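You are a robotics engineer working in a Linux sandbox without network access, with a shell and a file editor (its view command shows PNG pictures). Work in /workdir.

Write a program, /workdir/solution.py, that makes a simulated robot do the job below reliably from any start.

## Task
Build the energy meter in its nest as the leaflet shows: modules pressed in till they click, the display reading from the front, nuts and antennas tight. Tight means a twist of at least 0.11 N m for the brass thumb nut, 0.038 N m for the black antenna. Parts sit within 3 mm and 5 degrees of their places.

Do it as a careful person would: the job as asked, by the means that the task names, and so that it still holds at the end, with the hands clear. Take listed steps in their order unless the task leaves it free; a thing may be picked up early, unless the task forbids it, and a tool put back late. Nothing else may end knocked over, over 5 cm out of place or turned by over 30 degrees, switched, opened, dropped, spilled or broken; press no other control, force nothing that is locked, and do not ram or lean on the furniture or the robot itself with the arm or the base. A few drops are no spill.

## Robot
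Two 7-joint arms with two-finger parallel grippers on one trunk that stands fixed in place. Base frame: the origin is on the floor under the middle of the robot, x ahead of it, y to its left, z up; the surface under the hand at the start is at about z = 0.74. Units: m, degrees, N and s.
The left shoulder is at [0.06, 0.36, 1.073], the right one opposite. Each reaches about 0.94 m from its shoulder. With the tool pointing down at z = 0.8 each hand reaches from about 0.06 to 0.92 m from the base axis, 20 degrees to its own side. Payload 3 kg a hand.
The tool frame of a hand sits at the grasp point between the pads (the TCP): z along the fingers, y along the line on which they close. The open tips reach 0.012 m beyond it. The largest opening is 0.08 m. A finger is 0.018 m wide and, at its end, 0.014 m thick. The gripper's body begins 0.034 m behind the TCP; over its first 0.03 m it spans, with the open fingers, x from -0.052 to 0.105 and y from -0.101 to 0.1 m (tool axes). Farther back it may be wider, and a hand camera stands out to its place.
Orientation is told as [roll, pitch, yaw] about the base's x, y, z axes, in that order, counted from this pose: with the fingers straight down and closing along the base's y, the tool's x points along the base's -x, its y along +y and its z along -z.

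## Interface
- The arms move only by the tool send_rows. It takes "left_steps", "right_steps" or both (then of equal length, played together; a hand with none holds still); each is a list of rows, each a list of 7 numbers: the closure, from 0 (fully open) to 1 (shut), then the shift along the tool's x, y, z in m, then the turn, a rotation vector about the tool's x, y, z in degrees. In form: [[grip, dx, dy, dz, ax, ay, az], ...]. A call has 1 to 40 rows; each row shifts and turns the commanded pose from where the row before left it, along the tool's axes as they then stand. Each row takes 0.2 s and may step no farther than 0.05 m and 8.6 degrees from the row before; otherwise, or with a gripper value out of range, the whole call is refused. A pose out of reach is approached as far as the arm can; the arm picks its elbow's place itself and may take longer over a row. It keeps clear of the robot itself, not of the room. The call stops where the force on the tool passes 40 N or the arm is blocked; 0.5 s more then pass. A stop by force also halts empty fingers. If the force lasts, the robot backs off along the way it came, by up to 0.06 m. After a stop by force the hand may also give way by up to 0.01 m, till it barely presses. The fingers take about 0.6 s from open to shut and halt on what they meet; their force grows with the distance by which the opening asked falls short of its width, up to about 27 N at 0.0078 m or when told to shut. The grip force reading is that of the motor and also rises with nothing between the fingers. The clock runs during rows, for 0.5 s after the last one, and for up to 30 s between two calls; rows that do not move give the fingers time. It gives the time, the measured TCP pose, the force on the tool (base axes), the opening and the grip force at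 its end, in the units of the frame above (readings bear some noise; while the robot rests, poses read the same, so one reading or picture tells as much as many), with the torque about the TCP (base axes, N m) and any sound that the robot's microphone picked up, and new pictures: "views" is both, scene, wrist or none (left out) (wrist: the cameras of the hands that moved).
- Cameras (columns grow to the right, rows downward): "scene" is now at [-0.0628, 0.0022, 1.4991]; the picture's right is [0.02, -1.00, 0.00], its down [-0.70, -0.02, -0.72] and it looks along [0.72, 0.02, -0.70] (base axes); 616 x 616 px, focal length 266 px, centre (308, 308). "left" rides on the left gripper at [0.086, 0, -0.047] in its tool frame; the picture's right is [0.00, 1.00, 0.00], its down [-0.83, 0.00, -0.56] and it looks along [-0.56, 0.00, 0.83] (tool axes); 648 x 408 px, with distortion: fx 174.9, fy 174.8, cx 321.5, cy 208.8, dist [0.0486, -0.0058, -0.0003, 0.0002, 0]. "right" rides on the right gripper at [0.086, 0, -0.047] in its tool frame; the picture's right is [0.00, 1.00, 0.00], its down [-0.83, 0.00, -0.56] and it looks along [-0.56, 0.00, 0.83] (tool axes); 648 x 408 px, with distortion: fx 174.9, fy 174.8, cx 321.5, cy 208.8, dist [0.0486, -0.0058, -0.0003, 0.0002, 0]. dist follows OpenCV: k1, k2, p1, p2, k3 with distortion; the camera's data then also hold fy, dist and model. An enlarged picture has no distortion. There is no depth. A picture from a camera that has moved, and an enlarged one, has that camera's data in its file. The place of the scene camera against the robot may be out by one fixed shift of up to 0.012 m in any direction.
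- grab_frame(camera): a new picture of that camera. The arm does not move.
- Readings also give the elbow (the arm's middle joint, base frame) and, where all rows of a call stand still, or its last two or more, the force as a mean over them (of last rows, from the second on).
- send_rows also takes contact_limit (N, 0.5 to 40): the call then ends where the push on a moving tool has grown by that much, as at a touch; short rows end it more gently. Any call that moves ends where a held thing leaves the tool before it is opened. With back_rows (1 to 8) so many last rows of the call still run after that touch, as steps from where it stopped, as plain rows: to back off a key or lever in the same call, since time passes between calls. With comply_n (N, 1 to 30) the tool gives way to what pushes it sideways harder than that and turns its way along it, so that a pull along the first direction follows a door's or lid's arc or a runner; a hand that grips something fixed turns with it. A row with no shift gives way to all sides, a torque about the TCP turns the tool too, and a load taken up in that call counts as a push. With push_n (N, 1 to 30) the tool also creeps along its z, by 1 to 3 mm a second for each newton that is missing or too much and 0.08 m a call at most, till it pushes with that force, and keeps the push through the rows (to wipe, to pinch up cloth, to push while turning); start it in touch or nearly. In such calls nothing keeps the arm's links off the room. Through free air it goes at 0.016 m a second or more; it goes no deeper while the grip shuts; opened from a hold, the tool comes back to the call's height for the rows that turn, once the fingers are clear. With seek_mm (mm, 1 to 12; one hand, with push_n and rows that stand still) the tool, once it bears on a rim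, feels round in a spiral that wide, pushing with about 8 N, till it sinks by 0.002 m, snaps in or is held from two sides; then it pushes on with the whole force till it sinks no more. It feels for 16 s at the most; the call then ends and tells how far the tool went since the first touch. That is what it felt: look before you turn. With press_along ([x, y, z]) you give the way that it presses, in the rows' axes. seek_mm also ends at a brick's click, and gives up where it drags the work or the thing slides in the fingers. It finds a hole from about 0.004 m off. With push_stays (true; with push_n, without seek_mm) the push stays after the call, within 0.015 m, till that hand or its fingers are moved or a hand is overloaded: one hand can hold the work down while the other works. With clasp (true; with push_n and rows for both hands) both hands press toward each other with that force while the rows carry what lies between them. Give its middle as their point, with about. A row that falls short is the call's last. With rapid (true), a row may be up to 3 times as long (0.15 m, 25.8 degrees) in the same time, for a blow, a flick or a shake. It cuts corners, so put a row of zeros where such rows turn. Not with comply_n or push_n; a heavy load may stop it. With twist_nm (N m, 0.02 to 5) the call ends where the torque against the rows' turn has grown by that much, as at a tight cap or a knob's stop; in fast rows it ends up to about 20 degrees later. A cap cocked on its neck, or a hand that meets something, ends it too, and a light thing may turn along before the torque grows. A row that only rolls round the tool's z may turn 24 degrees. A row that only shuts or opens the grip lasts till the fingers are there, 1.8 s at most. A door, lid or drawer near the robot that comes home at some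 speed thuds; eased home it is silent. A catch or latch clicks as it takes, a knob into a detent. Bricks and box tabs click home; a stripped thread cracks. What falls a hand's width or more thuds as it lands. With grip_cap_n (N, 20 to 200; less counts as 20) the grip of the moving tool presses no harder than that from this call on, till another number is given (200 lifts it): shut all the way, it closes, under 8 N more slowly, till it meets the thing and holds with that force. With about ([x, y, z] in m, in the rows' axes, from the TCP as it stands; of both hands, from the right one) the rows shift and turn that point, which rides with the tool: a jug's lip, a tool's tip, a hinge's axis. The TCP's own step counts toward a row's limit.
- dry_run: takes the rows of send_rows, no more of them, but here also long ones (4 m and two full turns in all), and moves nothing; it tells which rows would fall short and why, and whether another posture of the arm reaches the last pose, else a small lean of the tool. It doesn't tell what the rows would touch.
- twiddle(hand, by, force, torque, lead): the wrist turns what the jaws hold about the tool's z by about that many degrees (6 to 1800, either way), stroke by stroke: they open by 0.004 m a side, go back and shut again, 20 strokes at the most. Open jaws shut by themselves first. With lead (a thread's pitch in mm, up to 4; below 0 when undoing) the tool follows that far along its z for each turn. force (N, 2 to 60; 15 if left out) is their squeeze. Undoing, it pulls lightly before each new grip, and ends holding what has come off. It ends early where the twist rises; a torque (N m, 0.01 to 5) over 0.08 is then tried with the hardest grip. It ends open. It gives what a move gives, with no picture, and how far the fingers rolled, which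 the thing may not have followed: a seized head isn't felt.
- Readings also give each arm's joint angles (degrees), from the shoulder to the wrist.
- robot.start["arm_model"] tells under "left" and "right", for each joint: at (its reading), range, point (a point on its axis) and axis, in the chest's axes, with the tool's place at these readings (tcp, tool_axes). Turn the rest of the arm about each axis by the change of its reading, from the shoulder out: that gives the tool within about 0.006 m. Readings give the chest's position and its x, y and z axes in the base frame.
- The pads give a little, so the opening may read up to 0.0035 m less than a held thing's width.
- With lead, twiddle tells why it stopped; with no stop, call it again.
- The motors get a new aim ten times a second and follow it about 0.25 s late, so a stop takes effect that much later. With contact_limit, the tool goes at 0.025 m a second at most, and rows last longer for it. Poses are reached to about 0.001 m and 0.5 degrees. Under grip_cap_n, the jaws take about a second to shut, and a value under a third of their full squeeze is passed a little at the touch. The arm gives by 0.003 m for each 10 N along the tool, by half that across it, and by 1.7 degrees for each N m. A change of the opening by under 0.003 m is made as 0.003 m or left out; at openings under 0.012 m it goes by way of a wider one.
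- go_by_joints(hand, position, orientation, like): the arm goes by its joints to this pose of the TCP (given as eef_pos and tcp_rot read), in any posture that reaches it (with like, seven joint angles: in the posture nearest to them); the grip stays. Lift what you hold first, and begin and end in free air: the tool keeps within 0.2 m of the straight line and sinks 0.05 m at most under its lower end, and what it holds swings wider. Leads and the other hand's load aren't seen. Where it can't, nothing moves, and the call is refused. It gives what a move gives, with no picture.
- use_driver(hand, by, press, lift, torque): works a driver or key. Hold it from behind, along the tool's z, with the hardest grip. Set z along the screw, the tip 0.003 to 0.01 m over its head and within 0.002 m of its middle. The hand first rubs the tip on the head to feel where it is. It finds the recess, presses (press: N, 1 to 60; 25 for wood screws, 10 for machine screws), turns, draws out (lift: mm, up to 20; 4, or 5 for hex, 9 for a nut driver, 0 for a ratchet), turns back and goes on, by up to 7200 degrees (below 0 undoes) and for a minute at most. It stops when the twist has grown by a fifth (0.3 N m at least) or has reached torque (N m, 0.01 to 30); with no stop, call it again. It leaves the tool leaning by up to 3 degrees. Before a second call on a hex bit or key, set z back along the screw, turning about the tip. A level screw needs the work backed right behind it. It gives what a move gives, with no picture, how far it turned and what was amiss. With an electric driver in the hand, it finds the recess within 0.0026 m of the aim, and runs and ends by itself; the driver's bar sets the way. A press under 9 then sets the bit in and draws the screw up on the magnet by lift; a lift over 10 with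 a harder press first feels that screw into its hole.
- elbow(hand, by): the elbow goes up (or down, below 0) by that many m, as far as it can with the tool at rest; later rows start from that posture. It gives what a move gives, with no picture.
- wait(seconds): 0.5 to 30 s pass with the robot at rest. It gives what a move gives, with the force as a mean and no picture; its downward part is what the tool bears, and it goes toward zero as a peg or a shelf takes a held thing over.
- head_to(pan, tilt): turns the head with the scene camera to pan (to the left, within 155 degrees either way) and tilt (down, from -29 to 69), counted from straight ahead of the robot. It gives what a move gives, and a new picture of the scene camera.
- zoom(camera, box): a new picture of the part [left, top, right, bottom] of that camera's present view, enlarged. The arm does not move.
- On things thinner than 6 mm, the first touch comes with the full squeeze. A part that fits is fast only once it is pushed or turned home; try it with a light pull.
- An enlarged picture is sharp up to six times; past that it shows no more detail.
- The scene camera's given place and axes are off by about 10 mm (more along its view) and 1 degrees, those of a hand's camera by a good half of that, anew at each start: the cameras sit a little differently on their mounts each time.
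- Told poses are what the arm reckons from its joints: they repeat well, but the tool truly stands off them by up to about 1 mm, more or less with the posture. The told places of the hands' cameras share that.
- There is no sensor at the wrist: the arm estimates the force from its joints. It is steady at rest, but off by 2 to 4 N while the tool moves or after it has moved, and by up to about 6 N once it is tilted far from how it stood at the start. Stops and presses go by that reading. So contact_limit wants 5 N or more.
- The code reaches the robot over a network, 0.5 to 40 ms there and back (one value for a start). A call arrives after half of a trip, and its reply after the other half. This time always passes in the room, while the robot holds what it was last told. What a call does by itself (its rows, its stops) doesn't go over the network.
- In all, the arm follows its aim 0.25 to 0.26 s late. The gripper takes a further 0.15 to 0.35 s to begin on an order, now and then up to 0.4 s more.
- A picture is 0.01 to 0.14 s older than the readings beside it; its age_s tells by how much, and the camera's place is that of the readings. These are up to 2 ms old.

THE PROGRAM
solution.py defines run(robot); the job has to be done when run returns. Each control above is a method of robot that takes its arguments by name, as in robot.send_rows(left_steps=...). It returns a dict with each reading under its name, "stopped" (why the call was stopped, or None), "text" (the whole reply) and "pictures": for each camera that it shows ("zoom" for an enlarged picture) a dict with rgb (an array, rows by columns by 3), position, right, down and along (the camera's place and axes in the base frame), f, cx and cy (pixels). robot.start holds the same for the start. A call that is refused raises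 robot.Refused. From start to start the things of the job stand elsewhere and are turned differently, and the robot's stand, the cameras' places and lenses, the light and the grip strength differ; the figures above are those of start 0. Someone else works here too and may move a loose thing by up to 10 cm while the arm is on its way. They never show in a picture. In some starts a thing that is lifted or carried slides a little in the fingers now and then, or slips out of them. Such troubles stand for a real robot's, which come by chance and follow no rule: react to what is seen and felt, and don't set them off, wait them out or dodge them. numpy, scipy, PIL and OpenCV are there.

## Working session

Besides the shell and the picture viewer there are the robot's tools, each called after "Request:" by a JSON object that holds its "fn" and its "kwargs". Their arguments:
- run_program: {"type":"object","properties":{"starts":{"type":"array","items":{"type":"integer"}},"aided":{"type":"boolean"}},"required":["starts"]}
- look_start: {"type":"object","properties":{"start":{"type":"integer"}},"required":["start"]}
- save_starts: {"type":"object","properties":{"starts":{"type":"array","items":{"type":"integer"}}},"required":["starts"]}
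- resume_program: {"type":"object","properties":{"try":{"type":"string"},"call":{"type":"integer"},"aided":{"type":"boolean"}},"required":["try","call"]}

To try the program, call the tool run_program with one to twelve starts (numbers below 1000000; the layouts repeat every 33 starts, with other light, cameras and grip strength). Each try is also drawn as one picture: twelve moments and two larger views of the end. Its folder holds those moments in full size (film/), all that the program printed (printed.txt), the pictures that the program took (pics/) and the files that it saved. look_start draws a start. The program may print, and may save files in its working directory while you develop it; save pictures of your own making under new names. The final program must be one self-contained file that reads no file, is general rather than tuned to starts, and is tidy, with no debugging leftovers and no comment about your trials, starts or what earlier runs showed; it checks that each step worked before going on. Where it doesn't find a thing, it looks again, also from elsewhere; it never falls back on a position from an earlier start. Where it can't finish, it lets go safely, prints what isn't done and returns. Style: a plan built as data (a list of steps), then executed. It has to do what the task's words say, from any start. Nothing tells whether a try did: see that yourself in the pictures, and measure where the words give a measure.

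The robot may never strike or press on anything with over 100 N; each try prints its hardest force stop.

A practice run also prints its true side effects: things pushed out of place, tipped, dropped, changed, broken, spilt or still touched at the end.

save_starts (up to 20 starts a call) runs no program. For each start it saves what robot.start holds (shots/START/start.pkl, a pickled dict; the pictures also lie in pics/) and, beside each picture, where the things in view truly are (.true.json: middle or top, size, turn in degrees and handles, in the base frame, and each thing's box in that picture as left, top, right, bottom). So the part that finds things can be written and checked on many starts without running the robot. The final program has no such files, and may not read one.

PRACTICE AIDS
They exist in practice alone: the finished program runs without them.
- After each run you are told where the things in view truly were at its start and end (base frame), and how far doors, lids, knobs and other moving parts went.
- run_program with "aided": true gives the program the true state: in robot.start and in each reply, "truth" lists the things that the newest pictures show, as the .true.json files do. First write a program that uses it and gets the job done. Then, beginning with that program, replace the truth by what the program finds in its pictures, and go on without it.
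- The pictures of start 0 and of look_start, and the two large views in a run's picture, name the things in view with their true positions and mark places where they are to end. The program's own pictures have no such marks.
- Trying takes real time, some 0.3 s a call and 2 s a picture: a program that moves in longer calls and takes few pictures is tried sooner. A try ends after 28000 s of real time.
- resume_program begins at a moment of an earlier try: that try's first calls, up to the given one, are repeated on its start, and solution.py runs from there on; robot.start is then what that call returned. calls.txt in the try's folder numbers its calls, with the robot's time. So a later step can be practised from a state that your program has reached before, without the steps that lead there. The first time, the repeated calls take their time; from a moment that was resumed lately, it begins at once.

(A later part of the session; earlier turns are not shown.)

```bash
cd /workdir/dev; cat src/50_finding.py; cat src/45_bench.py
```

```text
# ---------------------------------------------------------------- finding things in pictures

def seen_edges(edges):
    """The edges of a shape as fit_pose asks for them."""
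    return lambda view, pose: edges(apply(inv(pose), view.eye))


def resting(kind, attitude, floor):
    """The pose of a part that is turned so and touches the floor under its origin."""
    pose = attitude.copy()
    pose[:3, 3] = floor - UP * (kind.hull @ attitude[2, :3]).min()
    return pose


def squared(kind, pose):
    """The pose of a lying round part, spun about its axis so that its y is level; any other pose as it is."""
    if not kind.round or abs(pose[2, 2]) > 0.95:
        return pose
    return pose @ turn("z", np.degrees(np.arctan2(pose[2, 1], pose[2, 0])))


class Matcher:
    """Slides a part's outline and colours over a picture, up to reach mm from a place."""

    def __init__(self, kind, view, centre, reach, grain=None):
        self.kind, self.grain = kind, grain or max(0.6, kind.radius / 36)
        self.step = np.degrees(2.5 * self.grain / kind.radius)
        self.patch = view.aimed_at(centre, reach + 1.3 * kind.radius + 6, self.grain)
        self.slack = int(reach / self.grain)
        self.hsv = cv2.cvtColor(self.patch.rgb, cv2.COLOR_RGB2HSV)
        self.tints = [test(self.hsv) for test, _ in kind.colours]

    @cached_property
    def windows(self):
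        layers = np.concatenate([self.patch.edge_maps, self.tints], dtype=np.float32)
        return np.lib.stride_tricks.sliding_window_view(layers, 2 * (2 * self.slack + 1,), (1, 2))

    def gather(self, layer, pixels):
        column, row = np.clip(np.rint(pixels).astype(int) - self.slack, 0, self.windows.shape[1] - 1).T
        return self.windows[layer, row, column].mean(0)

    def scores(self, pose):
        """How well the picture shows a part that lies so, for each shift of it by whole pixels."""
        pixels, normals = edge_normals(self.patch, placed(pose, self.kind.edges(apply(inv(pose), self.patch.eye))))
        tint = [self.gather(DIRECTIONS + i, self.patch.pixels(apply(pose, points))) for i, (_, points) in enumerate(self.kind.colours)]
        return self.gather(direction_bins(normals), pixels) * (0.15 + 0.85 * tint[0]) * (0.5 + 0.5 * sum(tint) / len(tint))

    def match(self, pose):
        """The best place for a part that is turned so and lies that high."""
        patch, score = self.patch, self.scores(pose)
        row, column = np.unravel_index(score.argmax(), score.shape)
        found = pose.copy()
        found[:3, 3] = patch.at_height(patch.pixels(pose[:3, 3]) + [column - self.slack, row - self.slack], pose[2, 3])
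        return Fit(found, float(score.max()))

    def level(self, floor):
        """The best match for each way in which the part can rest on a level floor."""
        kind, out = self.kind, []
        for rest in kind.rests:
            period = 1 if kind.round and rest[2, 2] > 0.9 else 360 if kind.round or kind.flat else 180
            poses = [resting(kind, turn("z", yaw) @ rest, floor) for yaw in np.arange(0, period, 1.5 * self.step)]
            for pose in poses:
                pose[:3, 3] = self.patch.at_height(self.patch.centre, pose[2, 3])
            out.append(best(map(self.match, poses)))
        return out

    def tilted(self, fit):
        """Improve a match by tipping and lifting the part."""
        steps = np.array(list(itertools.product((0,), (0,), *4 * [(-1, 0, 1)]))) * [0, 0, 0.06 * self.kind.radius, 1.5, 1.5, 1]
        for size in (1, 1, 0.5):
            fit = best(self.match(nudged(fit.pose, size * step * np.repeat([1, self.step], 3))) for step in steps)
        return fit


def best(fits):
    return max(fits, key=lambda fit: fit.share)


def mosaic(views):
    """One picture made of several that a camera took from one place."""
    f = max(view.f for view in views)
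    flat = np.vstack([(np.array([(0, 0), view.rgb.shape[1::-1]]) - view.centre) / view.f for view in views])
    width, height = (np.ptp(flat, axis=0) * f).astype(int)
    out = View(np.zeros((height, width, 3), np.float32), views[0].pose, f, -flat.min(0) * f)
    for view in views:
        scale = f / view.f
        warp = np.c_[scale * np.eye(2), out.centre - scale * view.centre]
        cv2.warpAffine(view.rgb, warp, (width, height), out.rgb, cv2.INTER_LINEAR, cv2.BORDER_TRANSPARENT)
    return out


def blobs(view, ground):
    """Places where the picture differs from what lies round about, the plainest first."""
    middle = view.at_height(np.array(view.rgb.shape[1::-1]) / 2, ground.tops[0])
    shrink = min(0.8 / view.scale(middle), 1.0)
    small = cv2.resize(np.clip(view.tones * 14, 0, 255).astype(np.uint8), None, fx=shrink, fy=shrink, interpolation=cv2.INTER_AREA)
    odd = cv2.GaussianBlur(np.linalg.norm(small.astype(np.float32) - cv2.medianBlur(small, 41), axis=2), (0, 0), 3)
    rows, columns = np.nonzero((odd == ndimage.maximum_filter(odd, 9)) & (odd > 5))
    order = np.argsort(-odd[rows, columns])
    return ground.places(view, (np.c_[columns, rows][order] + 0.5) / shrink)


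def detect(kind, view, ground, places, known):
    """The parts of a kind that the picture shows near the places, the likeliest first; known is a solid of other things."""
    found, tried = [], np.empty((0, 3))
    reach = 1.1 * kind.radius + 2 if kind is not ANTENNA else 25
    for place in places[~hidden(places, view.eye, known)]:
        if within(ground.bench @ OPEN_TABLE, place) and np.all(np.linalg.norm(tried - place, axis=1) > 0.5 * reach):
            tried = np.vstack([tried, place])
            matcher = Matcher(kind, view, place, reach)
            if all(tint.sum() * matcher.grain ** 2 > area for tint, area in zip(matcher.tints, (0.3 * kind.radius ** 2, 12))):
                fit = best(matcher.level(ground.under(place)))
                if fit.share > 0.2:
                    middle = fit.pose[:3, 3]
                    found.append(best(Matcher(kind, view, middle, 0.2 * kind.radius + 3).level(ground.under(middle))))
    out = []
    for fit in sorted(found, key=lambda fit: -fit.share):
        if kind.flat and not out:
            fit = Matcher(kind, view, fit.pose[:3, 3], 20).tilted(fit)
        beyond = fit.pose[:3, 3] + 40 * unit(fit.pose[:3, 3] - view.eye)
        if not any(hidden(beyond[None], view.eye, other.pose @ kind.solid)[0] for other in out):
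            out += [fit] * (not hidden(fit.pose[None, :3, 3], view.eye, known)[0])
    return out


def locate(kind, view, ground, place, reach):
    """The pose of a loose part that rests within reach mm of a place in a close picture."""
    def fitted(pose):
        pose = fit_pose([view], seen_edges(kind.edges), pose, spread, matcher.grain * np.array([2.5, 1.5, 1])).pose
        fit = fit_pose([view], seen_edges(kind.edges), pose, spread, (0.7, 0.5, 0.4))
        return Fit(fit.pose, fit.share * matcher.match(fit.pose).share)

    place = best(Matcher(kind, view, place, reach).level(ground.under(place))).pose[:3, 3]
    matcher, spread = Matcher(kind, view, place, 0.2 * kind.radius + 3), [9, 9, 0.6, 0.05, 0.05, 9]
    if kind.flat:
        return locate_board(kind, view, matcher, ground.under(place))
    starts = [fit.pose for fit in matcher.level(ground.under(place))]
    return best(map(fitted, starts + [pose @ turn("x", 90) for pose in starts if kind is TRANSFORMER and abs(pose[2, 0]) > 0.9]))


def attitudes(kind, step):
    """Turns that are about step degrees apart and cover all the ways in which a part can stand, lie or lean."""
    count = int(41253 / step ** 2)
    axes = [turn("z", 137.508 * i) @ turn("y", np.degrees(np.arccos(1 - (2 * i + 1) / count))) for i in range(count)]
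    return [axis @ turn("z", a) for axis in axes for a in np.arange(0, 1 if kind.round else 180, step)]


def sweep(kind, views, place, reach, grain, step):
    """For each attitude of a part, the place within reach at which the pictures together show it best; the likeliest first."""
    matchers = [Matcher(kind, view, place, 1.3 * reach, grain) for view in views]
    points, cells, fits = place + spots(*3 * [np.arange(-reach, reach, grain)]), [], []
    for matcher in matchers:
        columns, rows = np.rint(matcher.patch.pixels(points) - matcher.patch.centre).astype(int).T + matcher.slack
        cells.append(np.ravel_multi_index((rows, columns), 2 * [2 * matcher.slack + 1], mode="clip"))
    for attitude in attitudes(kind, step):
        score = sum(np.sqrt(matcher.scores(shift(*place) @ attitude)).take(some) for matcher, some in zip(matchers, cells))
        fits.append(Fit(shift(*points[score.argmax()]) @ attitude, score.max()))
    return [fit.pose for fit in sorted(fits, key=lambda fit: -fit.share)]


def triangulate(kind, views, pose):
    """The pose of a small part that is somewhere near the one given, from pictures that were taken from different sides."""
    def fitted(start, spread=(9, 9, 9, 9, 9, 9)):
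        fit = fit_pose(views, seen_edges(kind.edges), start, spread, (3, 2, 1.5, 1, 0.7, 0.5, 0.4), play=0.6)
        matches = [Matcher(kind, view, fit.pose[:3, 3], 2).match(fit.pose).share for view in views]
        return Fit(fit.pose, fit.share * np.prod(matches) ** (1 / len(views)))

    size = min(kind.radius, 22)
    place = sweep(kind, views, pose[:3, 3], 24, size / 8, 500 / max(kind.radius, 20))[0][:3, 3]
    anew = best(map(fitted, [pose, *sweep(kind, views, place, 0.5 * size, size / 14, 300 / max(kind.radius, 20))[:12]]))
    kept = fitted(pose, (2, 2, 0.2, 0.05, 0.05, 3))
    return anew if anew.share > 1.12 * kept.share else Fit(kept.pose, max(anew.share, kept.share))


def locate_board(kind, view, matcher, floor):
    """The pose of a board, which may lie on rails or lean on other things."""
    level = [matcher.level(floor + height * UP)[0] for height in (0, 6, 12, 18)]
    poses = [fit.pose for fit in level + [matcher.tilted(fit) for fit in level[::2]]]
    poses = [fit_pose([view], seen_edges(kind.edges), pose, [9, 9, 9, 8, 8, 9], reaches).pose
             for pose in poses for reaches in ((7, 4, 2.5, 1.5, 1, 0.7), (3, 2, 1.5, 1, 0.7))]
    return refine(kind, view, max(poses, key=lambda pose: agreement(kind, view, pose)))


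def likeliest(view, edges, pose, reach, step, yaws=0):
    """The pose shifted along its x and y by up to reach, and turned by the yaws; those that suit the picture best come first."""
    edges = edges(apply(inv(pose), view.eye))
    edges, shifts = edges[view.shows(apply(pose, edges[:, :3]))], np.arange(-reach, reach + 0.1, step)
    poses = [pose @ shift(x, y, 0) @ turn("z", yaw) for x, y, yaw in spots(shifts, shifts, yaws)]
    support = edge_support(view, edges, poses, max(0.8 * step * view.scale(pose[:3, 3]), 1.5))
    return [poses[i] for i in np.argsort(-support)]


def refine(kind, view, pose):
    """The pose of a part, improved by one more picture."""
    def fitted(start, spread):
        return fit_pose([view], seen_edges(kind.edges), pose, spread, (2, 1.5, 1, 0.7, 0.5)[not kind.flat:], start=start).pose

    if kind.flat:
        starts = [pose, *likeliest(view, kind.edges, pose, 9.6, 1.2, np.arange(-3, 4))[:4]]
        return best(Fit(found, agreement(kind, view, found)) for found in (fitted(start, [5, 5, 2, 1.5, 1.5, 3]) for start in starts))
    tilt = 0.05 if np.abs(pose[2, :3]).max() > np.cos(np.radians(0.5)) else 2
    seen = Matcher(kind, view, pose[:3, 3], 4).match(pose)
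    return Fit(fitted(seen.pose, [2, 2, 1, tilt, tilt, 3]), seen.share)


def agreement(kind, view, pose):
    """How much better than by chance the picture shows the edges of a board that lies so."""
    edges = placed(pose, kind.edges(apply(inv(pose), view.eye)))
    pixels, normals = edge_normals(view, edges[view.shows(edges[:, :3])])
    columns, rows = np.rint(pixels).astype(int).T
    return 1.6 * (view.edge_maps[direction_bins(normals), rows, columns].sum() / max(len(rows), 0.4 * len(edges)) - 0.5)


def held_pose(kind, view, pose):
    """The pose of a part in the fingers: about the one given, unless it has slid down or swung about their closing line."""
    def slid(x, z, pitch, yaw=0):
        return view.tool @ shift(x, 0, z + 7) @ turn("y", pitch) @ turn("z", yaw) @ shift(0, 0, -7) @ inv(view.tool)

    def fitted(x, z, pitch, yaw=0):
        fit = fit_pose([view], seen_edges(kind.edges), slid(0, z, pitch) @ pose, spread, (1.5, 1, 0.6, 0.4),
                       view.tool, slid(x, z, pitch, yaw) @ pose)
        distance, turned = apart(fit.pose, pose)
        return Fit(fit.pose, fit.share - 0.04 * min(distance + turned / 2, 4))

    edges = placed(pose, kind.edges(apply(inv(pose), view.eye)))
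    edges = edges[view.shows(edges[:, :3])]
    spread = [1, 0.5, 1, 1, 1, 1] if kind.flat else [0.6, 0.3, 1, 0.3, 0.7, 0.3]
    pitches = np.arange(-40, 41) * np.degrees(1 / kind.radius)
    slides = spots(np.arange(-4, 4.1) if kind.flat else 0, np.arange(-3, 8, 0.7), pitches[np.abs(pitches) < 21])
    support = edge_support(view, edges, [slid(*slide) for slide in slides], max(0.4 * view.scale(pose[:3, 3]), 1.5))
    slides = [(0, 0, 0), (-1.5, 0, 0), (1.5, 0, 0), *slides[np.argsort(-support)[:4]]]
    return best(fitted(*slide, yaw) for slide in slides for yaw in ((0, -1, 1) if kind.flat else (0,)))


def mark_evidence(kind, view, pose):
    """How strongly what the picture shows of a part's top speaks for, or against, its lying so."""
    top = pose @ shift(0, 0, kind.hull[:, 2].max())
    if kind.round:
        points = apply(top, spots(*2 * [np.arange(-0.9, 1, 0.3)], 0)[:, None, None] + kind.mark[:, None, None] * arc((0, 0, 0), 1, 24)[:, :3])
    else:
        height, width = np.array(kind.mark.shape) + 20
        x, y = np.meshgrid(np.arange(width) - width / 2, height / 2 - np.arange(height))
        points = apply(top, np.stack([x, y, 0 * x], -1) * MARK_GRAIN)
    facing = unit(view.eye - top[:3, 3]) @ top[:3, 2] * view.shows(points.reshape(-1, 3)[::61]).mean() ** 2
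    if facing < 0.25:
        return 0.0
    face = sample(view.tones, view.pixels(points)).mean(-1)
    if kind.round:
        score = min(2 * np.log(0.1 * kind.hull[:, 0].max() / (np.percentile(np.ptp(face, axis=1), 85, axis=1).min() + 0.01)), 2)
    else:
        face = cv2.GaussianBlur(face, (0, 0), 1)
        ink = cv2.GaussianBlur(np.abs(face - ndimage.median_filter(face, footprint=np.indices((33, 33)).sum(0) % 5 == 0)), (0, 0), 2)
        score = (cv2.matchTemplate(ink, kind.mark, cv2.TM_CCOEFF_NORMED).max() - 0.28) / 0.08
    return (facing - 0.25) * max(score, -1.5)


# ---------------------------------------------------------------- the bench
# The bench's frame lies on the table under the middle of the nest, with x toward the leaflet and y to the left.

TABLE_HEIGHT = 740.0
MAT = box((-123, 135), 349, (0, 8))
MAT_COLOUR = np.array([0.27, 0.415, 0.58])
ON_MAT = spots(np.arange(-110, 121, 10), np.arange(-330, 331, 10), 8)
NEST_ON_BENCH = shift(0, 0, 17) @ turn("z", -90)
FIXTURES = np.array([
    box(600, 900, (-50, 0)), MAT,
    *(shift(-34, -160 - 48 * k, 8) @ box(2, 2, (0, 9)) for k in range(4)),  # pegs for the spacers
    *(shift(-85, -155 - 52 * k, 8) @ box(2, 2, (0, 6)) for k in range(4)),  # pegs for the nuts
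    *(shift(x, y, 8) @ box(20, 4, (0, 9)) for x, y, _ in spots((5, 90), (190, 270), 0)),  # rails for the boards
    box((-147, 350), (-700, -389), (0, 81)), box((-110, 330), (-700, -420), (0, 145)),  # bin, and what is heaped in it
    box((-150, 320), (390, 700), (0, 70)), box((-900, 600), (690, 800), (0, 1200)),  # tray and wall
])
LEAFLET_ON_BENCH = shift(176, 0, 0)
LEAFLET = np.array([turn("y", 27) @ box((0, 90), 209, (0, 305)), box((3, 195), 209, (0, 5))])
TABLE_EDGE = -395
OPEN_TABLE = np.array([box((TABLE_EDGE, 340), 389, 999), box((TABLE_EDGE, -148), 520, 999)])


def within(solid, point):
    return bool((np.abs(np.linalg.inv(solid) @ np.r_[point, 1])[..., :3].max(-1) <= 1).any())


def bench_edges(eye):
    nest = placed(NEST_ON_BENCH, nest_edges(apply(inv(NEST_ON_BENCH), eye)))
    return np.vstack([oblong((6, 0, 8), 129, 349, 40, 0.04), nest])


def leaflet_edges(_):
    """The sides and the foot of the leaflet, and the lines between its lowest panels."""
    uprights = [line((0, y, 6), (0, y, height), count) for y, height, count in ((208, 150, 24), (-208, 150, 24), (99, 99, 8), (-51, 99, 8))]
    return placed(turn("y", 27), np.vstack([*uprights, *(line((0, -208, z), (0, 208, z), count) for z, count in ((6, 24), (99, 12)))]))


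class Ground:
    """What a loose part may lie on: the table, the mat, and the level solids on them."""

    def __init__(self, bench, *solids):
        boxes = np.concatenate([bench @ FIXTURES[:2], *solids])
        self.bench, self.into = bench, np.linalg.inv(boxes)[:, :2]
        self.tops = boxes[:, 2, 3] + np.abs(boxes[:, 2, 2])

    def heights(self, points):
        over = np.abs(self.into @ np.c_[points, np.ones(len(points))].T).max(1) <= 1
        return np.where(over, self.tops[:, None], self.tops[0]).max(0)

    def under(self, point):
        return np.r_[point[:2], self.heights(point[None])]

    def settled(self, kind, pose):
        """The pose of a small part, made level if it nearly is, and then set on the ground if it nearly lies there."""
        up = max(np.vstack([axes := squared(kind, pose)[:3, :3].T, -axes]), key=lambda axis: axis[2])
        if kind.flat or angle(up, UP) > 4.5:
            return pose
        pose = nudged(pose, np.r_[0, 0, 0, unit(np.cross(up, UP)) * angle(up, UP)])
        sunk = self.under(pose[:3, 3])[2] - apply(squared(kind, pose), kind.hull)[:, 2].min()
        return raised(pose, sunk) if -2 < sunk < 3.5 else pose

    def plain(self, point):
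        """Whether there is nothing but the table, or nothing but the mat, round a point."""
        heights = self.heights(point + 12 * spots((-1, 0, 1), (-1, 0, 1), 0))
        return np.ptp(heights) == 0 and heights[0] <= self.tops[1]

    def places(self, view, pixels):
        """Where small things lie that the picture shows at these pixels."""
        out = view.at_height(pixels, self.tops[0] + 8)
        for level in np.unique(self.tops):
            points = view.at_height(pixels, level + 8)
            out = np.where(self.heights(points)[:, None] >= level, points, out)
        return out
```

```bash
cd /workdir/dev; awk '$1>=855 && $1<=942' ../runs/024_start15/log.txt | grep 'align\|home\|send_rows' | cut -c1-190; for s in 10 11 12 13 14 15 17 18 19; do echo == $s; awk '/STEP 15/{f=1} /STEP 16/{f=0} f' ../runs/024_start$s/log.txt | grep 'align\|home\|send_rows\|check_pl' | cut -c1-170; awk '/STEP 16/{f=1} f' ../runs/024_start$s/log.txt | grep 'align NEST' | cut -c1-170; done
```

```text
 860 2218s   fit align NEST 0.57 [695.5  -9.2 756.9] y-89.9 t0.0 moved [0.02 0.11 0.06] [ 0.   -0.    0.07]
 862 2220s   home [695.8   5.8 811.1] [90.2  0.3 -0. ]
 863 2224s    . send_rows {'contact_limit': 10} [696.   5. 835.] F [-5.2, -2.2, 7.9] gap 55.2 
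 876 2246s   fit align NEST 0.57 [695.7  -8.9 756.8] y-89.9 t0.0 moved [ 0.16  0.51 -0.05] [-0.    0.    0.05]
 878 2249s   home [696.    6.2 811. ] [90.2  0.3 -0. ]
 879 2255s    . send_rows {'contact_limit': 10} [696.2   5.3 835.2] F [-2.9, -1.7, 1.2] gap 55.2 stopped in row 9 (right hand): touch
 891 2277s   fit align NEST 0.50 [696.   -9.  756.9] y-89.9 t0.0 moved [0.48 0.32 0.06] [-0.    0.    0.04]
 893 2279s   home [696.3   6.  811.2] [90.2  0.4 -0.1]
 894 2283s    . send_rows {'contact_limit': 10} [696.8   5.6 835.6] F [-5.1, -3.5, 6.4] gap 55.2 
 905 2309s    . send_rows {'contact_limit': 6} [491.5  50.4 762.4] F [-0.9, -1.8, 2.5] gap 55.2 
 931 2350s   fit align NEST 0.66 [695.  -10.4 756.8] y-89.9 t0.0 moved [-0.49 -1.02 -0.02] [ 0.   -0.    0.04]
 933 2354s   home [695.4   4.9 811.7] [90.   0.1 -0.1]
 934 2357s    . send_rows {'contact_limit': 10} [694.9   4.8 831.7] F [-2.1, -0.7, 0.7] gap 55.2 
 937 2367s    . send_rows {'contact_limit': 10} [695.1   5.1 812.1] F [-1.0, -0.9, 2.6] gap 55.2 
== 10
 841 2208s   fit align NEST 0.64 [645.   39.2 756.4] y-90.2 t0.0 moved [ 0.04 -0.49 -0.03] [ 0.    0.   -0.02]
 843 2211s   home [645.1  53.8 811. ] [89.7 -0.1  0.6]
 844 2214s    . send_rows {'contact_limit': 10} [645.1  54.1 831. ] F [-1.4, 0.0, 3.2] gap 55.4 
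 847 2223s    . send_rows {'contact_limit': 10} [645.7  54.4 811.7] F [-2.7, 0.1, 4.7] gap 55.4 
 852 2247s   check_pl cover 0.62 [645.4  54.4 807.2] y-90.3 t0.2 moved [ 0.34 -0.35  0.7 ]
 875 2287s   fit align NEST 0.81 [644.3  40.1 756.3] y-90.1 t0.0 moved [-0.65  0.36 -0.2 ] [-0.    0.    0.05]
 911 3030s   fit align NEST 0.79 [645.2  40.5 756.1] y-90.2 t0.0 moved [ 0.19  0.81 -0.41] [ 0.   -0.   -0.03]
 953 3482s   fit align NEST 0.69 [644.7  40.2 756.5] y-90.2 t0.0 moved [-0.25  0.45  0.08] [-0.   -0.   -0.07]
 987 3995s   fit align NEST 0.89 [644.1  39.5 756.3] y-90.2 t0.0 moved [-0.86 -0.28 -0.13] [ 0.   -0.   -0.05]
== 11
 828 2176s   fit align NEST 0.75 [644.6 -10.4 756.5] y-90.1 t0.0 moved [-0.06  0.57 -0.44] [ 0.01 -0.   -0.09]
 830 2180s   home [645.    4.7 811.4] [90.   0.4  0.2]
 831 2182s    . send_rows {'contact_limit': 10} [644.9   4.5 830.8] F [1.2, -0.1, -1.4] gap 55.2 
 834 2190s    . send_rows {'contact_limit': 10} [645.4   4.7 811.4] F [-0.5, -0.5, 1.9] gap 55.2 
 839 2207s   check_pl cover 0.60 [645.1   4.4 806.9] y-90.0 t0.0 moved [ 0.42  0.28 -0.04]
 912 2339s   fit align NEST 0.70 [644.3 -10.5 756.9] y-90.1 t0.0 moved [-0.45  0.39  0.01] [-0.    0.   -0.03]
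1006 3093s   fit align NEST 0.80 [644.6 -11.5 757. ] y-90.0 t0.0 moved [-0.08 -0.53  0.06] [ 0.   -0.    0.01]
1076 3665s   fit align NEST 0.75 [644.1 -11.5 757.6] y-90.1 t0.0 moved [-0.62 -0.6   0.67] [-0.   -0.   -0.04]
1137 4221s   fit align NEST 0.80 [644.1 -11.  756.7] y-90.1 t0.0 moved [-0.63 -0.03 -0.22] [ 0.01 -0.   -0.03]
== 12
 840 2155s   fit align NEST 0.68 [694.6  -9.9 756.4] y-89.9 t0.0 moved [-0.15 -0.25 -0.03] [ 0.   -0.    0.07]
 842 2158s   home [694.8   5.1 811.7] [90.   0.  -1.1]
 843 2162s    . send_rows {'contact_limit': 10} [694.3   4.2 831.8] F [-0.6, -0.6, -0.2] gap 55.4 
 846 2170s    . send_rows {'contact_limit': 10} [694.6   4.5 812.2] F [-0.7, -2.1, 3.7] gap 55.4 
 851 2194s   check_pl cover 0.59 [695.2   4.  807.3] y-89.9 t0.2 moved [ 0.45 -1.32  0.83]
 875 2229s   fit align NEST 0.90 [694.4 -10.1 756.9] y-90.0 t0.0 moved [-0.27 -0.42  0.47] [ 0.01 -0.    0.01]
 911 3006s   fit align NEST 0.70 [694.3 -10.  756.4] y-90.0 t0.0 moved [-0.38 -0.39 -0.04] [ 0.   -0.    0.01]
 943 3421s   fit align NEST 0.73 [694.6  -9.7 756.4] y-90.0 t0.0 moved [-0.07  0.01  0.02] [-0.  0.  0.]
 975 3895s   fit align NEST 0.75 [694.1  -9.6 756.3] y-90.0 t0.0 moved [-0.64  0.09 -0.12] [-0.    0.    0.06]
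== 13
 815 2149s   fit align NEST 0.49 [694.5 -60.1 756.3] y-90.1 t0.0 moved [-0.53  0.34  0.08] [-0.  -0.  -0.1]
 817 2152s   home [694.6 -45.1 810.1] [90.4  0.1 -0.1]
 818 2156s    . send_rows {'contact_limit': 10} [695.1 -45.9 833.4] F [0.0, -2.6, 5.1] gap 55.2 
 821 2172s    . send_rows {'contact_limit': 10} [695.  -45.5 810.1] F [2.3, -0.1, 0.3] gap 55.2 
 826 2190s   check_pl cover 0.62 [695.4 -45.5 806. ] y-89.9 t0.2 moved [ 0.36 -0.06 -0.14]
 847 2224s   fit align NEST 0.83 [694.4 -60.6 756.2] y-90.1 t0.0 moved [-0.64 -0.19  0.06] [ 0.    0.   -0.03]
 881 2919s   fit align NEST 0.81 [694.8 -59.7 756.1] y-90.1 t0.0 moved [-0.17  0.71 -0.11] [-0.    0.   -0.07]
 916 3375s   fit align NEST 0.44 [694.5 -60.8 756.4] y-90.1 t0.0 moved [-0.47 -0.4   0.2 ] [ 0.   -0.   -0.03]
 950 3877s   fit align NEST 0.96 [694.1 -61.3 756.2] y-90.1 t0.0 moved [-0.89 -0.9   0.04] [-0.   -0.   -0.06]
== 14
 827 2216s   fit align NEST 0.62 [695.3  90.  756.9] y-90.1 t0.0 moved [0.5  0.07 0.1 ] [ 0.    0.   -0.03]
 829 2218s   home [695.1  85.3 812. ] [90.1  0.2 -0.5]
 830 2221s    . send_rows {'contact_limit': 10} [694.8  85.2 831.9] F [-0.6, -1.5, -1.1] gap 55.1 
 833 2233s    . send_rows {'contact_limit': 10} [695.6  85.3 812.7] F [-0.5, -3.5, 1.7] gap 55.1 
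 838 2250s   check_pl cover 0.56 [695.4 104.8 807.5] y-90.0 t0.4 moved [ 0.61 -0.15  0.71]
 862 2282s   fit align NEST 0.78 [695.2  90.  756.7] y-90.1 t0.0 moved [ 0.42  0.09 -0.05] [0.   0.   0.03]
 896 3024s   fit align NEST 0.62 [693.2  89.6 756.7] y-89.9 t0.0 moved [-1.55 -0.34 -0.13] [-0.01 -0.01  0.16]
 928 3502s   fit align NEST 0.44 [694.5  89.8 756.9] y-90.1 t0.0 moved [-0.23 -0.07  0.06] [-0.   -0.   -0.02]
 964 4040s   fit align NEST 0.92 [695.4  89.5 756.7] y-90.1 t0.0 moved [ 0.65 -0.45 -0.11] [-0.    0.    0.02]
== 15
 833 2179s    . send_rows {'contact_limit': 6} [490.5  50.1 762.8] F [-0.9, 0.7, 2.1] gap 55.2 
 860 2218s   fit align NEST 0.57 [695.5  -9.2 756.9] y-89.9 t0.0 moved [0.02 0.11 0.06] [ 0.   -0.    0.07]
 862 2220s   home [695.8   5.8 811.1] [90.2  0.3 -0. ]
 863 2224s    . send_rows {'contact_limit': 10} [696.   5. 835.] F [-5.2, -2.2, 7.9] gap 55.2 
 876 2246s   fit align NEST 0.57 [695.7  -8.9 756.8] y-89.9 t0.0 moved [ 0.16  0.51 -0.05] [-0.    0.    0.05]
 878 2249s   home [696.    6.2 811. ] [90.2  0.3 -0. ]
 879 2255s    . send_rows {'contact_limit': 10} [696.2   5.3 835.2] F [-2.9, -1.7, 1.2] gap 55.2 stopped in row 9 (right hand): touch
 891 2277s   fit align NEST 0.50 [696.   -9.  756.9] y-89.9 t0.0 moved [0.48 0.32 0.06] [-0.    0.    0.04]
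 893 2279s   home [696.3   6.  811.2] [90.2  0.4 -0.1]
 894 2283s    . send_rows {'contact_limit': 10} [696.8   5.6 835.6] F [-5.1, -3.5, 6.4] gap 55.2 
 905 2309s    . send_rows {'contact_limit': 6} [491.5  50.4 762.4] F [-0.9, -1.8, 2.5] gap 55.2 
 931 2350s   fit align NEST 0.66 [695.  -10.4 756.8] y-89.9 t0.0 moved [-0.49 -1.02 -0.02] [ 0.   -0.    0.04]
 933 2354s   home [695.4   4.9 811.7] [90.   0.1 -0.1]
 934 2357s    . send_rows {'contact_limit': 10} [694.9   4.8 831.7] F [-2.1, -0.7, 0.7] gap 55.2 
 937 2367s    . send_rows {'contact_limit': 10} [695.1   5.1 812.1] F [-1.0, -0.9, 2.6] gap 55.2 
 942 2390s   check_pl cover 0.62 [694.7   4.4 807.4] y-89.6 t0.2 moved [-0.76 -1.25  0.56]
 967 2437s   fit align NEST 0.91 [696.2  -8.5 756.9] y-89.8 t0.0 moved [0.7  0.83 0.06] [-0.01 -0.    0.11]
1004 3152s   fit align NEST 0.87 [695.7  -9.  756.7] y-90.1 t0.0 moved [ 0.18  0.39 -0.06] [-0.    0.   -0.11]
1036 3600s   fit align NEST 1.00 [695.5 -10.  757. ] y-90.1 t0.0 moved [-0.05 -0.62  0.23] [ 0.   -0.01 -0.15]
1076 4136s   fit align NEST 0.67 [694.5 -10.2 756.4] y-90.0 t0.0 moved [-0.97 -0.86 -0.4 ] [ 0.01 -0.   -0.05]
== 17
 817 2111s    . send_rows {'contact_limit': 6} [443.1 159.  763.6] F [-1.5, -0.1, 1.4] gap 55.2 stopped in row 13 (left hand): touch
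 846 2151s   fit align NEST 0.49 [644.4  40.4 756.6] y-90.2 t0.0 moved [-0.46  0.12 -0.26] [ 0.   -0.   -0.13]
 848 2153s   home [644.3  56.9 812.4] [90.  -0.1 -0. ]
 849 2157s    . send_rows {'contact_limit': 10} [643.8  56.5 832.3] F [-0.1, 0.2, -0.6] gap 55.2 
 852 2173s    . send_rows {'contact_limit': 10} [644.1  56.7 813.1] F [-0.4, -3.0, 3.3] gap 55.2 
 857 2195s   check_pl cover 0.62 [644.4  55.5 807.3] y-90.1 t0.2 moved [-0.44  0.3   0.54]
 880 2231s   fit align NEST 0.90 [644.6  40.5 757. ] y-90.0 t0.0 moved [-0.25  0.28  0.21] [-0.    0.01  0.  ]
 915 3043s   fit align NEST 0.81 [644.4  40.4 756.8] y-90.0 t0.0 moved [-0.46  0.17  0.03] [0.   0.   0.07]
 952 3569s   fit align NEST 0.79 [643.3  40.4 756.7] y-90.1 t0.0 moved [-1.55  0.18 -0.13] [-0.   -0.   -0.03]
 990 4064s   fit align NEST 0.88 [644.6  41.2 756.6] y-90.0 t0.0 moved [-0.25  0.97 -0.21] [-0.    0.    0.03]
== 18
 795 2133s   fit align NEST 0.76 [694.5  90.  756.8] y-90.1 t0.0 moved [ 0.23 -0.12  0.27] [-0.    0.    0.05]
 797 2136s   home [694.7 104.8 811.6] [-89.4   0.2   0.1]
 798 2140s    . send_rows {'contact_limit': 10} [695.2 104.8 831.5] F [-1.0, 0.4, 0.1] gap 55.4 
 801 2151s    . send_rows {'contact_limit': 10} [695.3 104.8 811.8] F [-0.6, 0.7, 5.2] gap 55.4 
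 806 2176s   check_pl cover 0.64 [694.9 105.  807.3] y-89.9 t0.1 moved [ 0.55 -0.14  0.72]
 826 2202s   fit align NEST 0.68 [694.1  90.2 757. ] y-90.1 t0.0 moved [-0.19  0.09  0.42] [ 0.01 -0.    0.04]
 861 3017s   fit align NEST 0.81 [694.1  90.2 756.6] y-90.1 t0.0 moved [-0.19  0.01  0.04] [-0.    0.    0.02]
 898 3517s   fit align NEST 0.68 [694.2  90.  757. ] y-90.1 t0.0 moved [-0.08 -0.17  0.42] [-0.    0.    0.03]
 938 4029s   fit align NEST 0.85 [694.1  90.6 756.4] y-90.1 t0.0 moved [-0.18  0.48 -0.1 ] [-0.    0.   -0.01]
== 19
 908 2212s    . send_rows {} [537.2  88.  836.6] F [0.8, 0.0, 2.2] gap 0.0 stopped in row 7 (left hand): the held thing left the tool
 943 2261s   fit align NEST 0.68 [644.7 -10.1 756.9] y-90.0 t0.0 moved [ 0.11 -0.12  0.09] [-0.    0.    0.02]
 945 2264s   home [645.1   5.4 812.9] [89.8  0.3 -0.7]
 946 2267s    . send_rows {'contact_limit': 10} [645.5   5.4 833.2] F [-2.6, 0.8, -2.9] gap 55.2 
 949 2276s    . send_rows {'contact_limit': 10} [644.9   5.8 813.3] F [-2.2, -0.1, 0.6] gap 55.2 
 954 2298s   check_pl cover 0.64 [644.7   5.3 807.4] y-90.1 t0.2 moved [0.04 0.32 0.55]
 976 2348s   fit align NEST 0.71 [644.5  -8.6 757. ] y-90.1 t0.0 moved [-0.11  1.38  0.17] [-0.   -0.   -0.11]
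1043 3104s   fit align NEST 0.80 [644.6  -9.6 756.6] y-90.1 t0.0 moved [ 0.03  0.4  -0.25] [ 0.   -0.   -0.13]
1076 3576s   fit align NEST 0.97 [644.3 -10.  757. ] y-90.1 t0.0 moved [-0.3  -0.04  0.13] [-0.   -0.   -0.07]
1080 3580s   fit align NEST 0.88 [644.2 -10.  756.9] y-90.1 t0.0 moved [-0.37 -0.06  0.07] [-0.   -0.   -0.07]
1151 4112s   fit align NEST 1.00 [645.1 -10.  756.9] y-90.1 t0.0 moved [ 0.45 -0.    0.06] [ 0.    0.   -0.07]
```

```bash
cd /workdir/dev; ./p ov.py 024_start15 3 640 860-931 align wide; grep -n 'def nest_edges' -A22 src/40_parts.py;  grep -n 'def cover_edges' -A22 src/40_parts.py
```

```text
8
91:def nest_edges(eye):
92-    out = [oblong((0, 0, 0), 96, 33, 16)]
93-    for stud in STUDS:
94-        out += [flanks(stud, 2.5, 10, 43, eye), flanks(stud, 2.5, 48, 55, eye, 3), rim((*stud, 4.4), 5.3, eye, near=True, count=6), arc((*stud, 57), 1.4, 6)]
95-    return np.vstack(out)
96-
97-
98-def nut_edges(eye):
99-    return lathed([(9.3, -3.6, 6.5), (5.8, -6.7, -3.6)], [(8.55, 6.5), (2.8, 6.5), (8.55, -3.6), (5.6, -6.7), (3.4, -6.7)], eye)
100-
101-
102-def stencil(half, lines=(), frame=None):
103-    """The mark on a face of these half sizes: lines of text, each with its x and y range, or an embossed oblong."""
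104-    ink = np.zeros(np.rint(2 * np.array(half[::-1]) / MARK_GRAIN).astype(int), np.float32)
105-
106-    def pixel(x, y):
107-        return round((half[0] + x) / MARK_GRAIN), round((half[1] - y) / MARK_GRAIN)
108-
109-    for text, x, y in lines:
110-        sheet = cv2.putText(np.zeros((90, 500), np.uint8), text, (9, 60), cv2.FONT_HERSHEY_SIMPLEX, 2, 1, 7)
111-        left, top, width, height = cv2.boundingRect(sheet)
112-        (a, b), (c, d) = pixel(x[0], y[1]), pixel(x[1], y[0])
113-        ink[b:d, a:c] = cv2.resize(sheet[top:top + height, left:left + width].astype(np.float32), (c - a, d - b))
80:def cover_edges(eye):
81-    return np.vstack([oblong((0, 0, 0), 73, 28, 16, 0.06), oblong((-33, 0, 0), 18, 11), oblong((21.25, 10.65, 0), 30, 6.05),
82-                      *(arc((x, y, 0), 3.1, 14) for x, y, _ in spots((-65, 65), (-21, 21), 0))])
83-
84-
85-def antenna_edges(eye):
86-    return np.vstack([flanks((0, 0), 5.9, -29, -15, eye, 5), flanks((0, 0), 5.3, -11, 33, eye, 12),
87-                      rim((0, 0, -38), 5.7, eye, near=True), rim((0, 0, -30.2), 5.9, eye, near=True),
88-                      rim((0, 0, 36), 4.6, eye, near=False, half=1.0)])
89-
90-
91-def nest_edges(eye):
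92-    out = [oblong((0, 0, 0), 96, 33, 16)]
93-    for stud in STUDS:
94-        out += [flanks(stud, 2.5, 10, 43, eye), flanks(stud, 2.5, 48, 55, eye, 3), rim((*stud, 4.4), 5.3, eye, near=True, count=6), arc((*stud, 57), 1.4, 6)]
95-    return np.vstack(out)
96-
97-
98-def nut_edges(eye):
99-    return lathed([(9.3, -3.6, 6.5), (5.8, -6.7, -3.6)], [(8.55, 6.5), (2.8, 6.5), (8.55, -3.6), (5.6, -6.7), (3.4, -6.7)], eye)
100-
101-
102-def stencil(half, lines=(), frame=None):
```

```bash
cd /workdir/dev; grep -h -o "heard[^|]*" ../runs/024_start*/log.txt | sort | uniq -c; for s in 0 2; do echo == $s; grep 'CYCLE\|!!\|FOUND\|GOT\|dropped\|truth\|TRUE' ../runs/024_start$s/log.txt | cut -c1-170 | head -150; done | head -170
```

```text
     54 heard: snap
     14 heard: thud
== 0
 105  621s CYCLE 0 screw thumb nut
 121  642s   GOT cycle thumb nut
 125  647s   dropped the left arm was stopped: forced drop
 128  651s CYCLE 1 screw thumb nut
 136  660s   FOUND [ 559.  -165.8  754.3] y0.0 t0.0
 149  681s   GOT cycle thumb nut
 153  690s   dropped the left arm was stopped: forced drop
 156  692s CYCLE 2 screw thumb nut
 165  703s   FOUND [582.8 -84.1 754.3] y180.0 t180.0
 204  788s !! cycle thumb nut: the right arm was stopped: stopped in row 8 (right hand): the held thing left the tool; the commanded pose is now the measured one 
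 221  814s   FOUND [ 282.5 -195.6  748.8] y-47.2 t90.0
 263  885s   GOT cycle thumb nut
 267  893s   dropped the left arm was stopped: forced drop
 270  895s CYCLE 3 screw thumb nut
 278  906s   FOUND [575.7  15.6 754.3] y-0.0 t0.0
 291  929s   GOT cycle thumb nut
 295  935s   dropped the left arm was stopped: forced drop
 298  938s CYCLE 4 screw thumb nut
 316  967s   FOUND [581.4   5.5 754.3] y-0.0 t0.0
 328  981s   GOT cycle thumb nut
 332  988s   dropped the right arm was stopped: forced drop
 335  991s CYCLE 5 screw thumb nut
 356 1021s   FOUND [643.1  52.3 763.3] y0.0 t0.0
 367 1039s !! cycle thumb nut: the left arm was stopped: stopped in row 5 (left hand): the held thing left the tool; the commanded pose is now the measured one 
 383 1068s   FOUND [644.1  49.3 763.3] y-0.0 t0.0
 420 1131s   GOT cycle thumb nut
 424 1139s   dropped the right arm was stopped: forced drop
 427 1142s CYCLE 6 screw thumb nut
 440 1159s   FOUND [507.    3.4 768.9] y0.0 t0.0
 452 1174s   GOT cycle thumb nut
 456 1181s   dropped the right arm was stopped: forced drop
 459 1183s CYCLE 7 screw thumb nut
 481 1218s   FOUND [591.9  37.  754.3] y-0.0 t0.0
 493 1234s   GOT cycle thumb nut
 497 1239s   dropped the right arm was stopped: forced drop
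 500 1241s CYCLE 8 screw thumb nut
 522 1271s   FOUND [594.8  31.  754.3] y-0.0 t0.0
 559 1329s   GOT cycle thumb nut
 563 1334s   dropped the right arm was stopped: forced drop
 566 1336s CYCLE 9 screw thumb nut
 574 1343s   FOUND [317.2 108.5 746.3] y-0.0 t0.0
 586 1354s   GOT cycle thumb nut
 590 1358s   dropped the right arm was stopped: forced drop
 593 1361s CYCLE 10 screw thumb nut
 601 1368s   FOUND [317.5 108.6 746.3] y-0.0 t0.0
 613 1382s   GOT cycle thumb nut
 617 1390s   dropped the right arm was stopped: forced drop
 620 1393s CYCLE 11 screw thumb nut
 628 1403s   FOUND [576.   79.  754.3] y-180.0 t180.0
 697 1551s   GOT cycle thumb nut
 701 1557s   dropped the right arm was stopped: forced drop
 704 1560s CYCLE 12 screw thumb nut
 712 1570s   FOUND [421.7  53.5 746.3] y-0.0 t0.0
 724 1582s   GOT cycle thumb nut
 728 1587s   dropped the right arm was stopped: forced drop
 731 1589s CYCLE 13 screw thumb nut
 739 1596s   FOUND [421.4  53.  746.3] y-0.0 t0.0
 752 1614s   GOT cycle thumb nut
 756 1619s   dropped the right arm was stopped: forced drop
 759 1622s CYCLE 14 screw thumb nut
 767 1633s   FOUND [461.8  29.4 746.3] y0.0 t0.0
 779 1650s   GOT cycle thumb nut
 783 1656s   dropped the right arm was stopped: forced drop
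 786 1659s CYCLE 15 screw thumb nut
 798 1676s   FOUND [484.9  45.8 748.4] y113.1 t46.3
 806 1686s !! cycle thumb nut: the fingers do not get down to the thumb nut 
 852 1758s   GOT cycle thumb nut
 856 1765s   dropped the right arm was stopped: forced drop
 859 1768s CYCLE 16 screw thumb nut
 867 1778s   FOUND [402.4  61.6 746.3] y-0.0 t0.0
 879 1791s   GOT cycle thumb nut
 883 1797s   dropped the right arm was stopped: forced drop
 886 1799s CYCLE 17 screw thumb nut
 898 1814s   FOUND [524.8  66.5 772.4] y-33.1 t0.0
 910 1831s   GOT cycle thumb nut
 914 1837s   dropped the right arm was stopped: forced drop
 917 1840s CYCLE 18 screw thumb nut
 929 1854s   FOUND [549.3  32.2 772.1] y52.5 t0.0
 941 1869s   GOT cycle thumb nut
 945 1874s   dropped the right arm was stopped: forced drop
 948 1877s CYCLE 19 screw thumb nut
 960 1893s   FOUND [550.6  32.8 771.7] y-33.1 t0.0
 972 1907s   GOT cycle thumb nut
 976 1912s   dropped the right arm was stopped: forced drop
 979 1915s CYCLE 20 screw thumb nut
1001 1948s   FOUND [550.2  32.3 771.6] y-169.7 t0.0
1013 1964s   GOT cycle thumb nut
1017 1969s   dropped the right arm was stopped: forced drop
1020 1972s CYCLE 21 screw thumb nut
1033 1989s   FOUND [553.6  34.3 771.9] y-0.2 t0.0
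1045 2006s   GOT cycle thumb nut
1049 2012s   dropped the right arm was stopped: forced drop
1052 2014s CYCLE 22 screw thumb nut
1070 2036s   FOUND [586.5 -12.6 754.3] y-0.0 t0.0
1083 2049s   GOT cycle thumb nut
1087 2057s   dropped the left arm was stopped: forced drop
1090 2059s CYCLE 23 screw thumb nut
1104 2074s   FOUND [637.1  39.  763.3] y-152.5 t0.0
1116 2087s   GOT cycle thumb nut
1120 2091s   dropped the left arm was stopped: forced drop
1123 2094s CYCLE 24 screw thumb nut
1136 2110s   FOUND [627.6 -30.4 763.3] y117.3 t0.0
1148 2123s   GOT cycle thumb nut
1152 2128s   dropped the left arm was stopped: forced drop
1155 2131s CYCLE 25 screw thumb nut
1168 2146s   FOUND [629.9 -19.7 763.3] y-62.3 t0.0
1180 2159s   GOT cycle thumb nut
1184 2165s   dropped the left arm was stopped: forced drop
1187 2167s CYCLE 26 screw thumb nut
1200 2184s   FOUND [626.2 -48.5 763.9] y-0.1 t10.0
1238 2241s   GOT cycle thumb nut
1242 2249s   dropped the right arm was stopped: forced drop
1245 2251s CYCLE 27 screw thumb nut
1253 2260s   FOUND [574.8  75.5 754.3] y180.0 t180.0
1329 2402s   GOT cycle thumb nut
1333 2412s   dropped the right arm was stopped: forced drop
1336 2414s CYCLE 28 screw thumb nut
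1344 2424s   FOUND [580.4 -54.3 754.3] y-180.0 t180.0
1400 2532s !! cycle thumb nut: the thumb nut has slipped from the fingers 
1414 2552s   FOUND [ 339.3 -124.   746.3] y-0.0 t0.0
1426 2564s   GOT cycle thumb nut
1430 2571s   dropped the left arm was stopped: forced drop
1433 2577s CYCLE 29 screw thumb nut
1459 2616s   FOUND [452.  -44.8 748.8] y-116.9 t90.0
1528 2726s   GOT cycle thumb nut
1532 2733s   dropped the left arm was stopped: forced drop
1535 2736s CYCLE 30 screw thumb nut
1547 2750s   FOUND [533.4 -82.2 754.3] y-0.0 t0.0
1555 2759s !! cycle thumb nut: the fingers do not get down to the thumb nut 
1573 2784s   GOT cycle thumb nut
1577 2789s   dropped the left arm was stopped: forced drop
1580 2792s CYCLE 31 screw thumb nut
1588 2800s   FOUND [550.6 -64.  754.3] y-0.0 t0.0
1600 2815s   GOT cycle thumb nut
1604 2827s   dropped the left arm was stopped: forced drop
1609 2836s !! cycle thumb nut: the thumb nut has slipped from the fingers 
1696 2954s !! cycle thumb nut: the dropped part was not found 
1764 3036s !! cycle thumb nut: the dropped part was not found 
1832 3117s !! cycle thumb nut: the dropped part was not found 
1917 3225s !! cycle thumb nut: the dropped part was not found 
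1984 3299s !! cycle thumb nut: the dropped part was not found 
1987 3300s !! TIME
== 2
 141  720s CYCLE 0 lay spacer
 159  745s   GOT cycle spacer
 163  750s   dropped the right arm was stopped: forced drop
 166  752s CYCLE 1 lay spacer
 174  765s   FOUND [ 652.6 -175.5  759.8] y-0.0 t0.0
 186  782s   GOT cycle spacer
 190  794s   dropped the right arm was stopped: forced drop
 193  797s CYCLE 2 lay spacer
 203  816s   FOUND [686.5 125.1 753.8] y-60.6 t90.0
 247  882s   GOT cycle spacer
 251  892s   dropped the right arm was stopped: forced drop
 254  894s CYCLE 3 lay spacer
 262  907s   FOUND [638.5 -52.8 753.8] y131.2 t90.0
 358 1071s   GOT cycle spacer
 362 1078s   dropped the left arm was stopped: forced drop
 365 1081s CYCLE 4 press transformer
 449 1253s   GOT cycle transformer
 453 1257s   dropped the left arm was stopped: forced drop
 456 1260s CYCLE 5 press transformer
 469 1279s   FOUND [ 431.1 -106.7  749.3] y17.2 t0.0
 481 1293s   GOT cycle transformer
 485 1300s   dropped the left arm was stopped: forced drop
 488 1303s CYCLE 6 press transformer
 500 1322s   FOUND [583.7 -37.6 757.3] y135.9 t0.0
 512 1335s   GOT cycle transformer
 516 1341s   dropped the left arm was stopped: forced drop
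```

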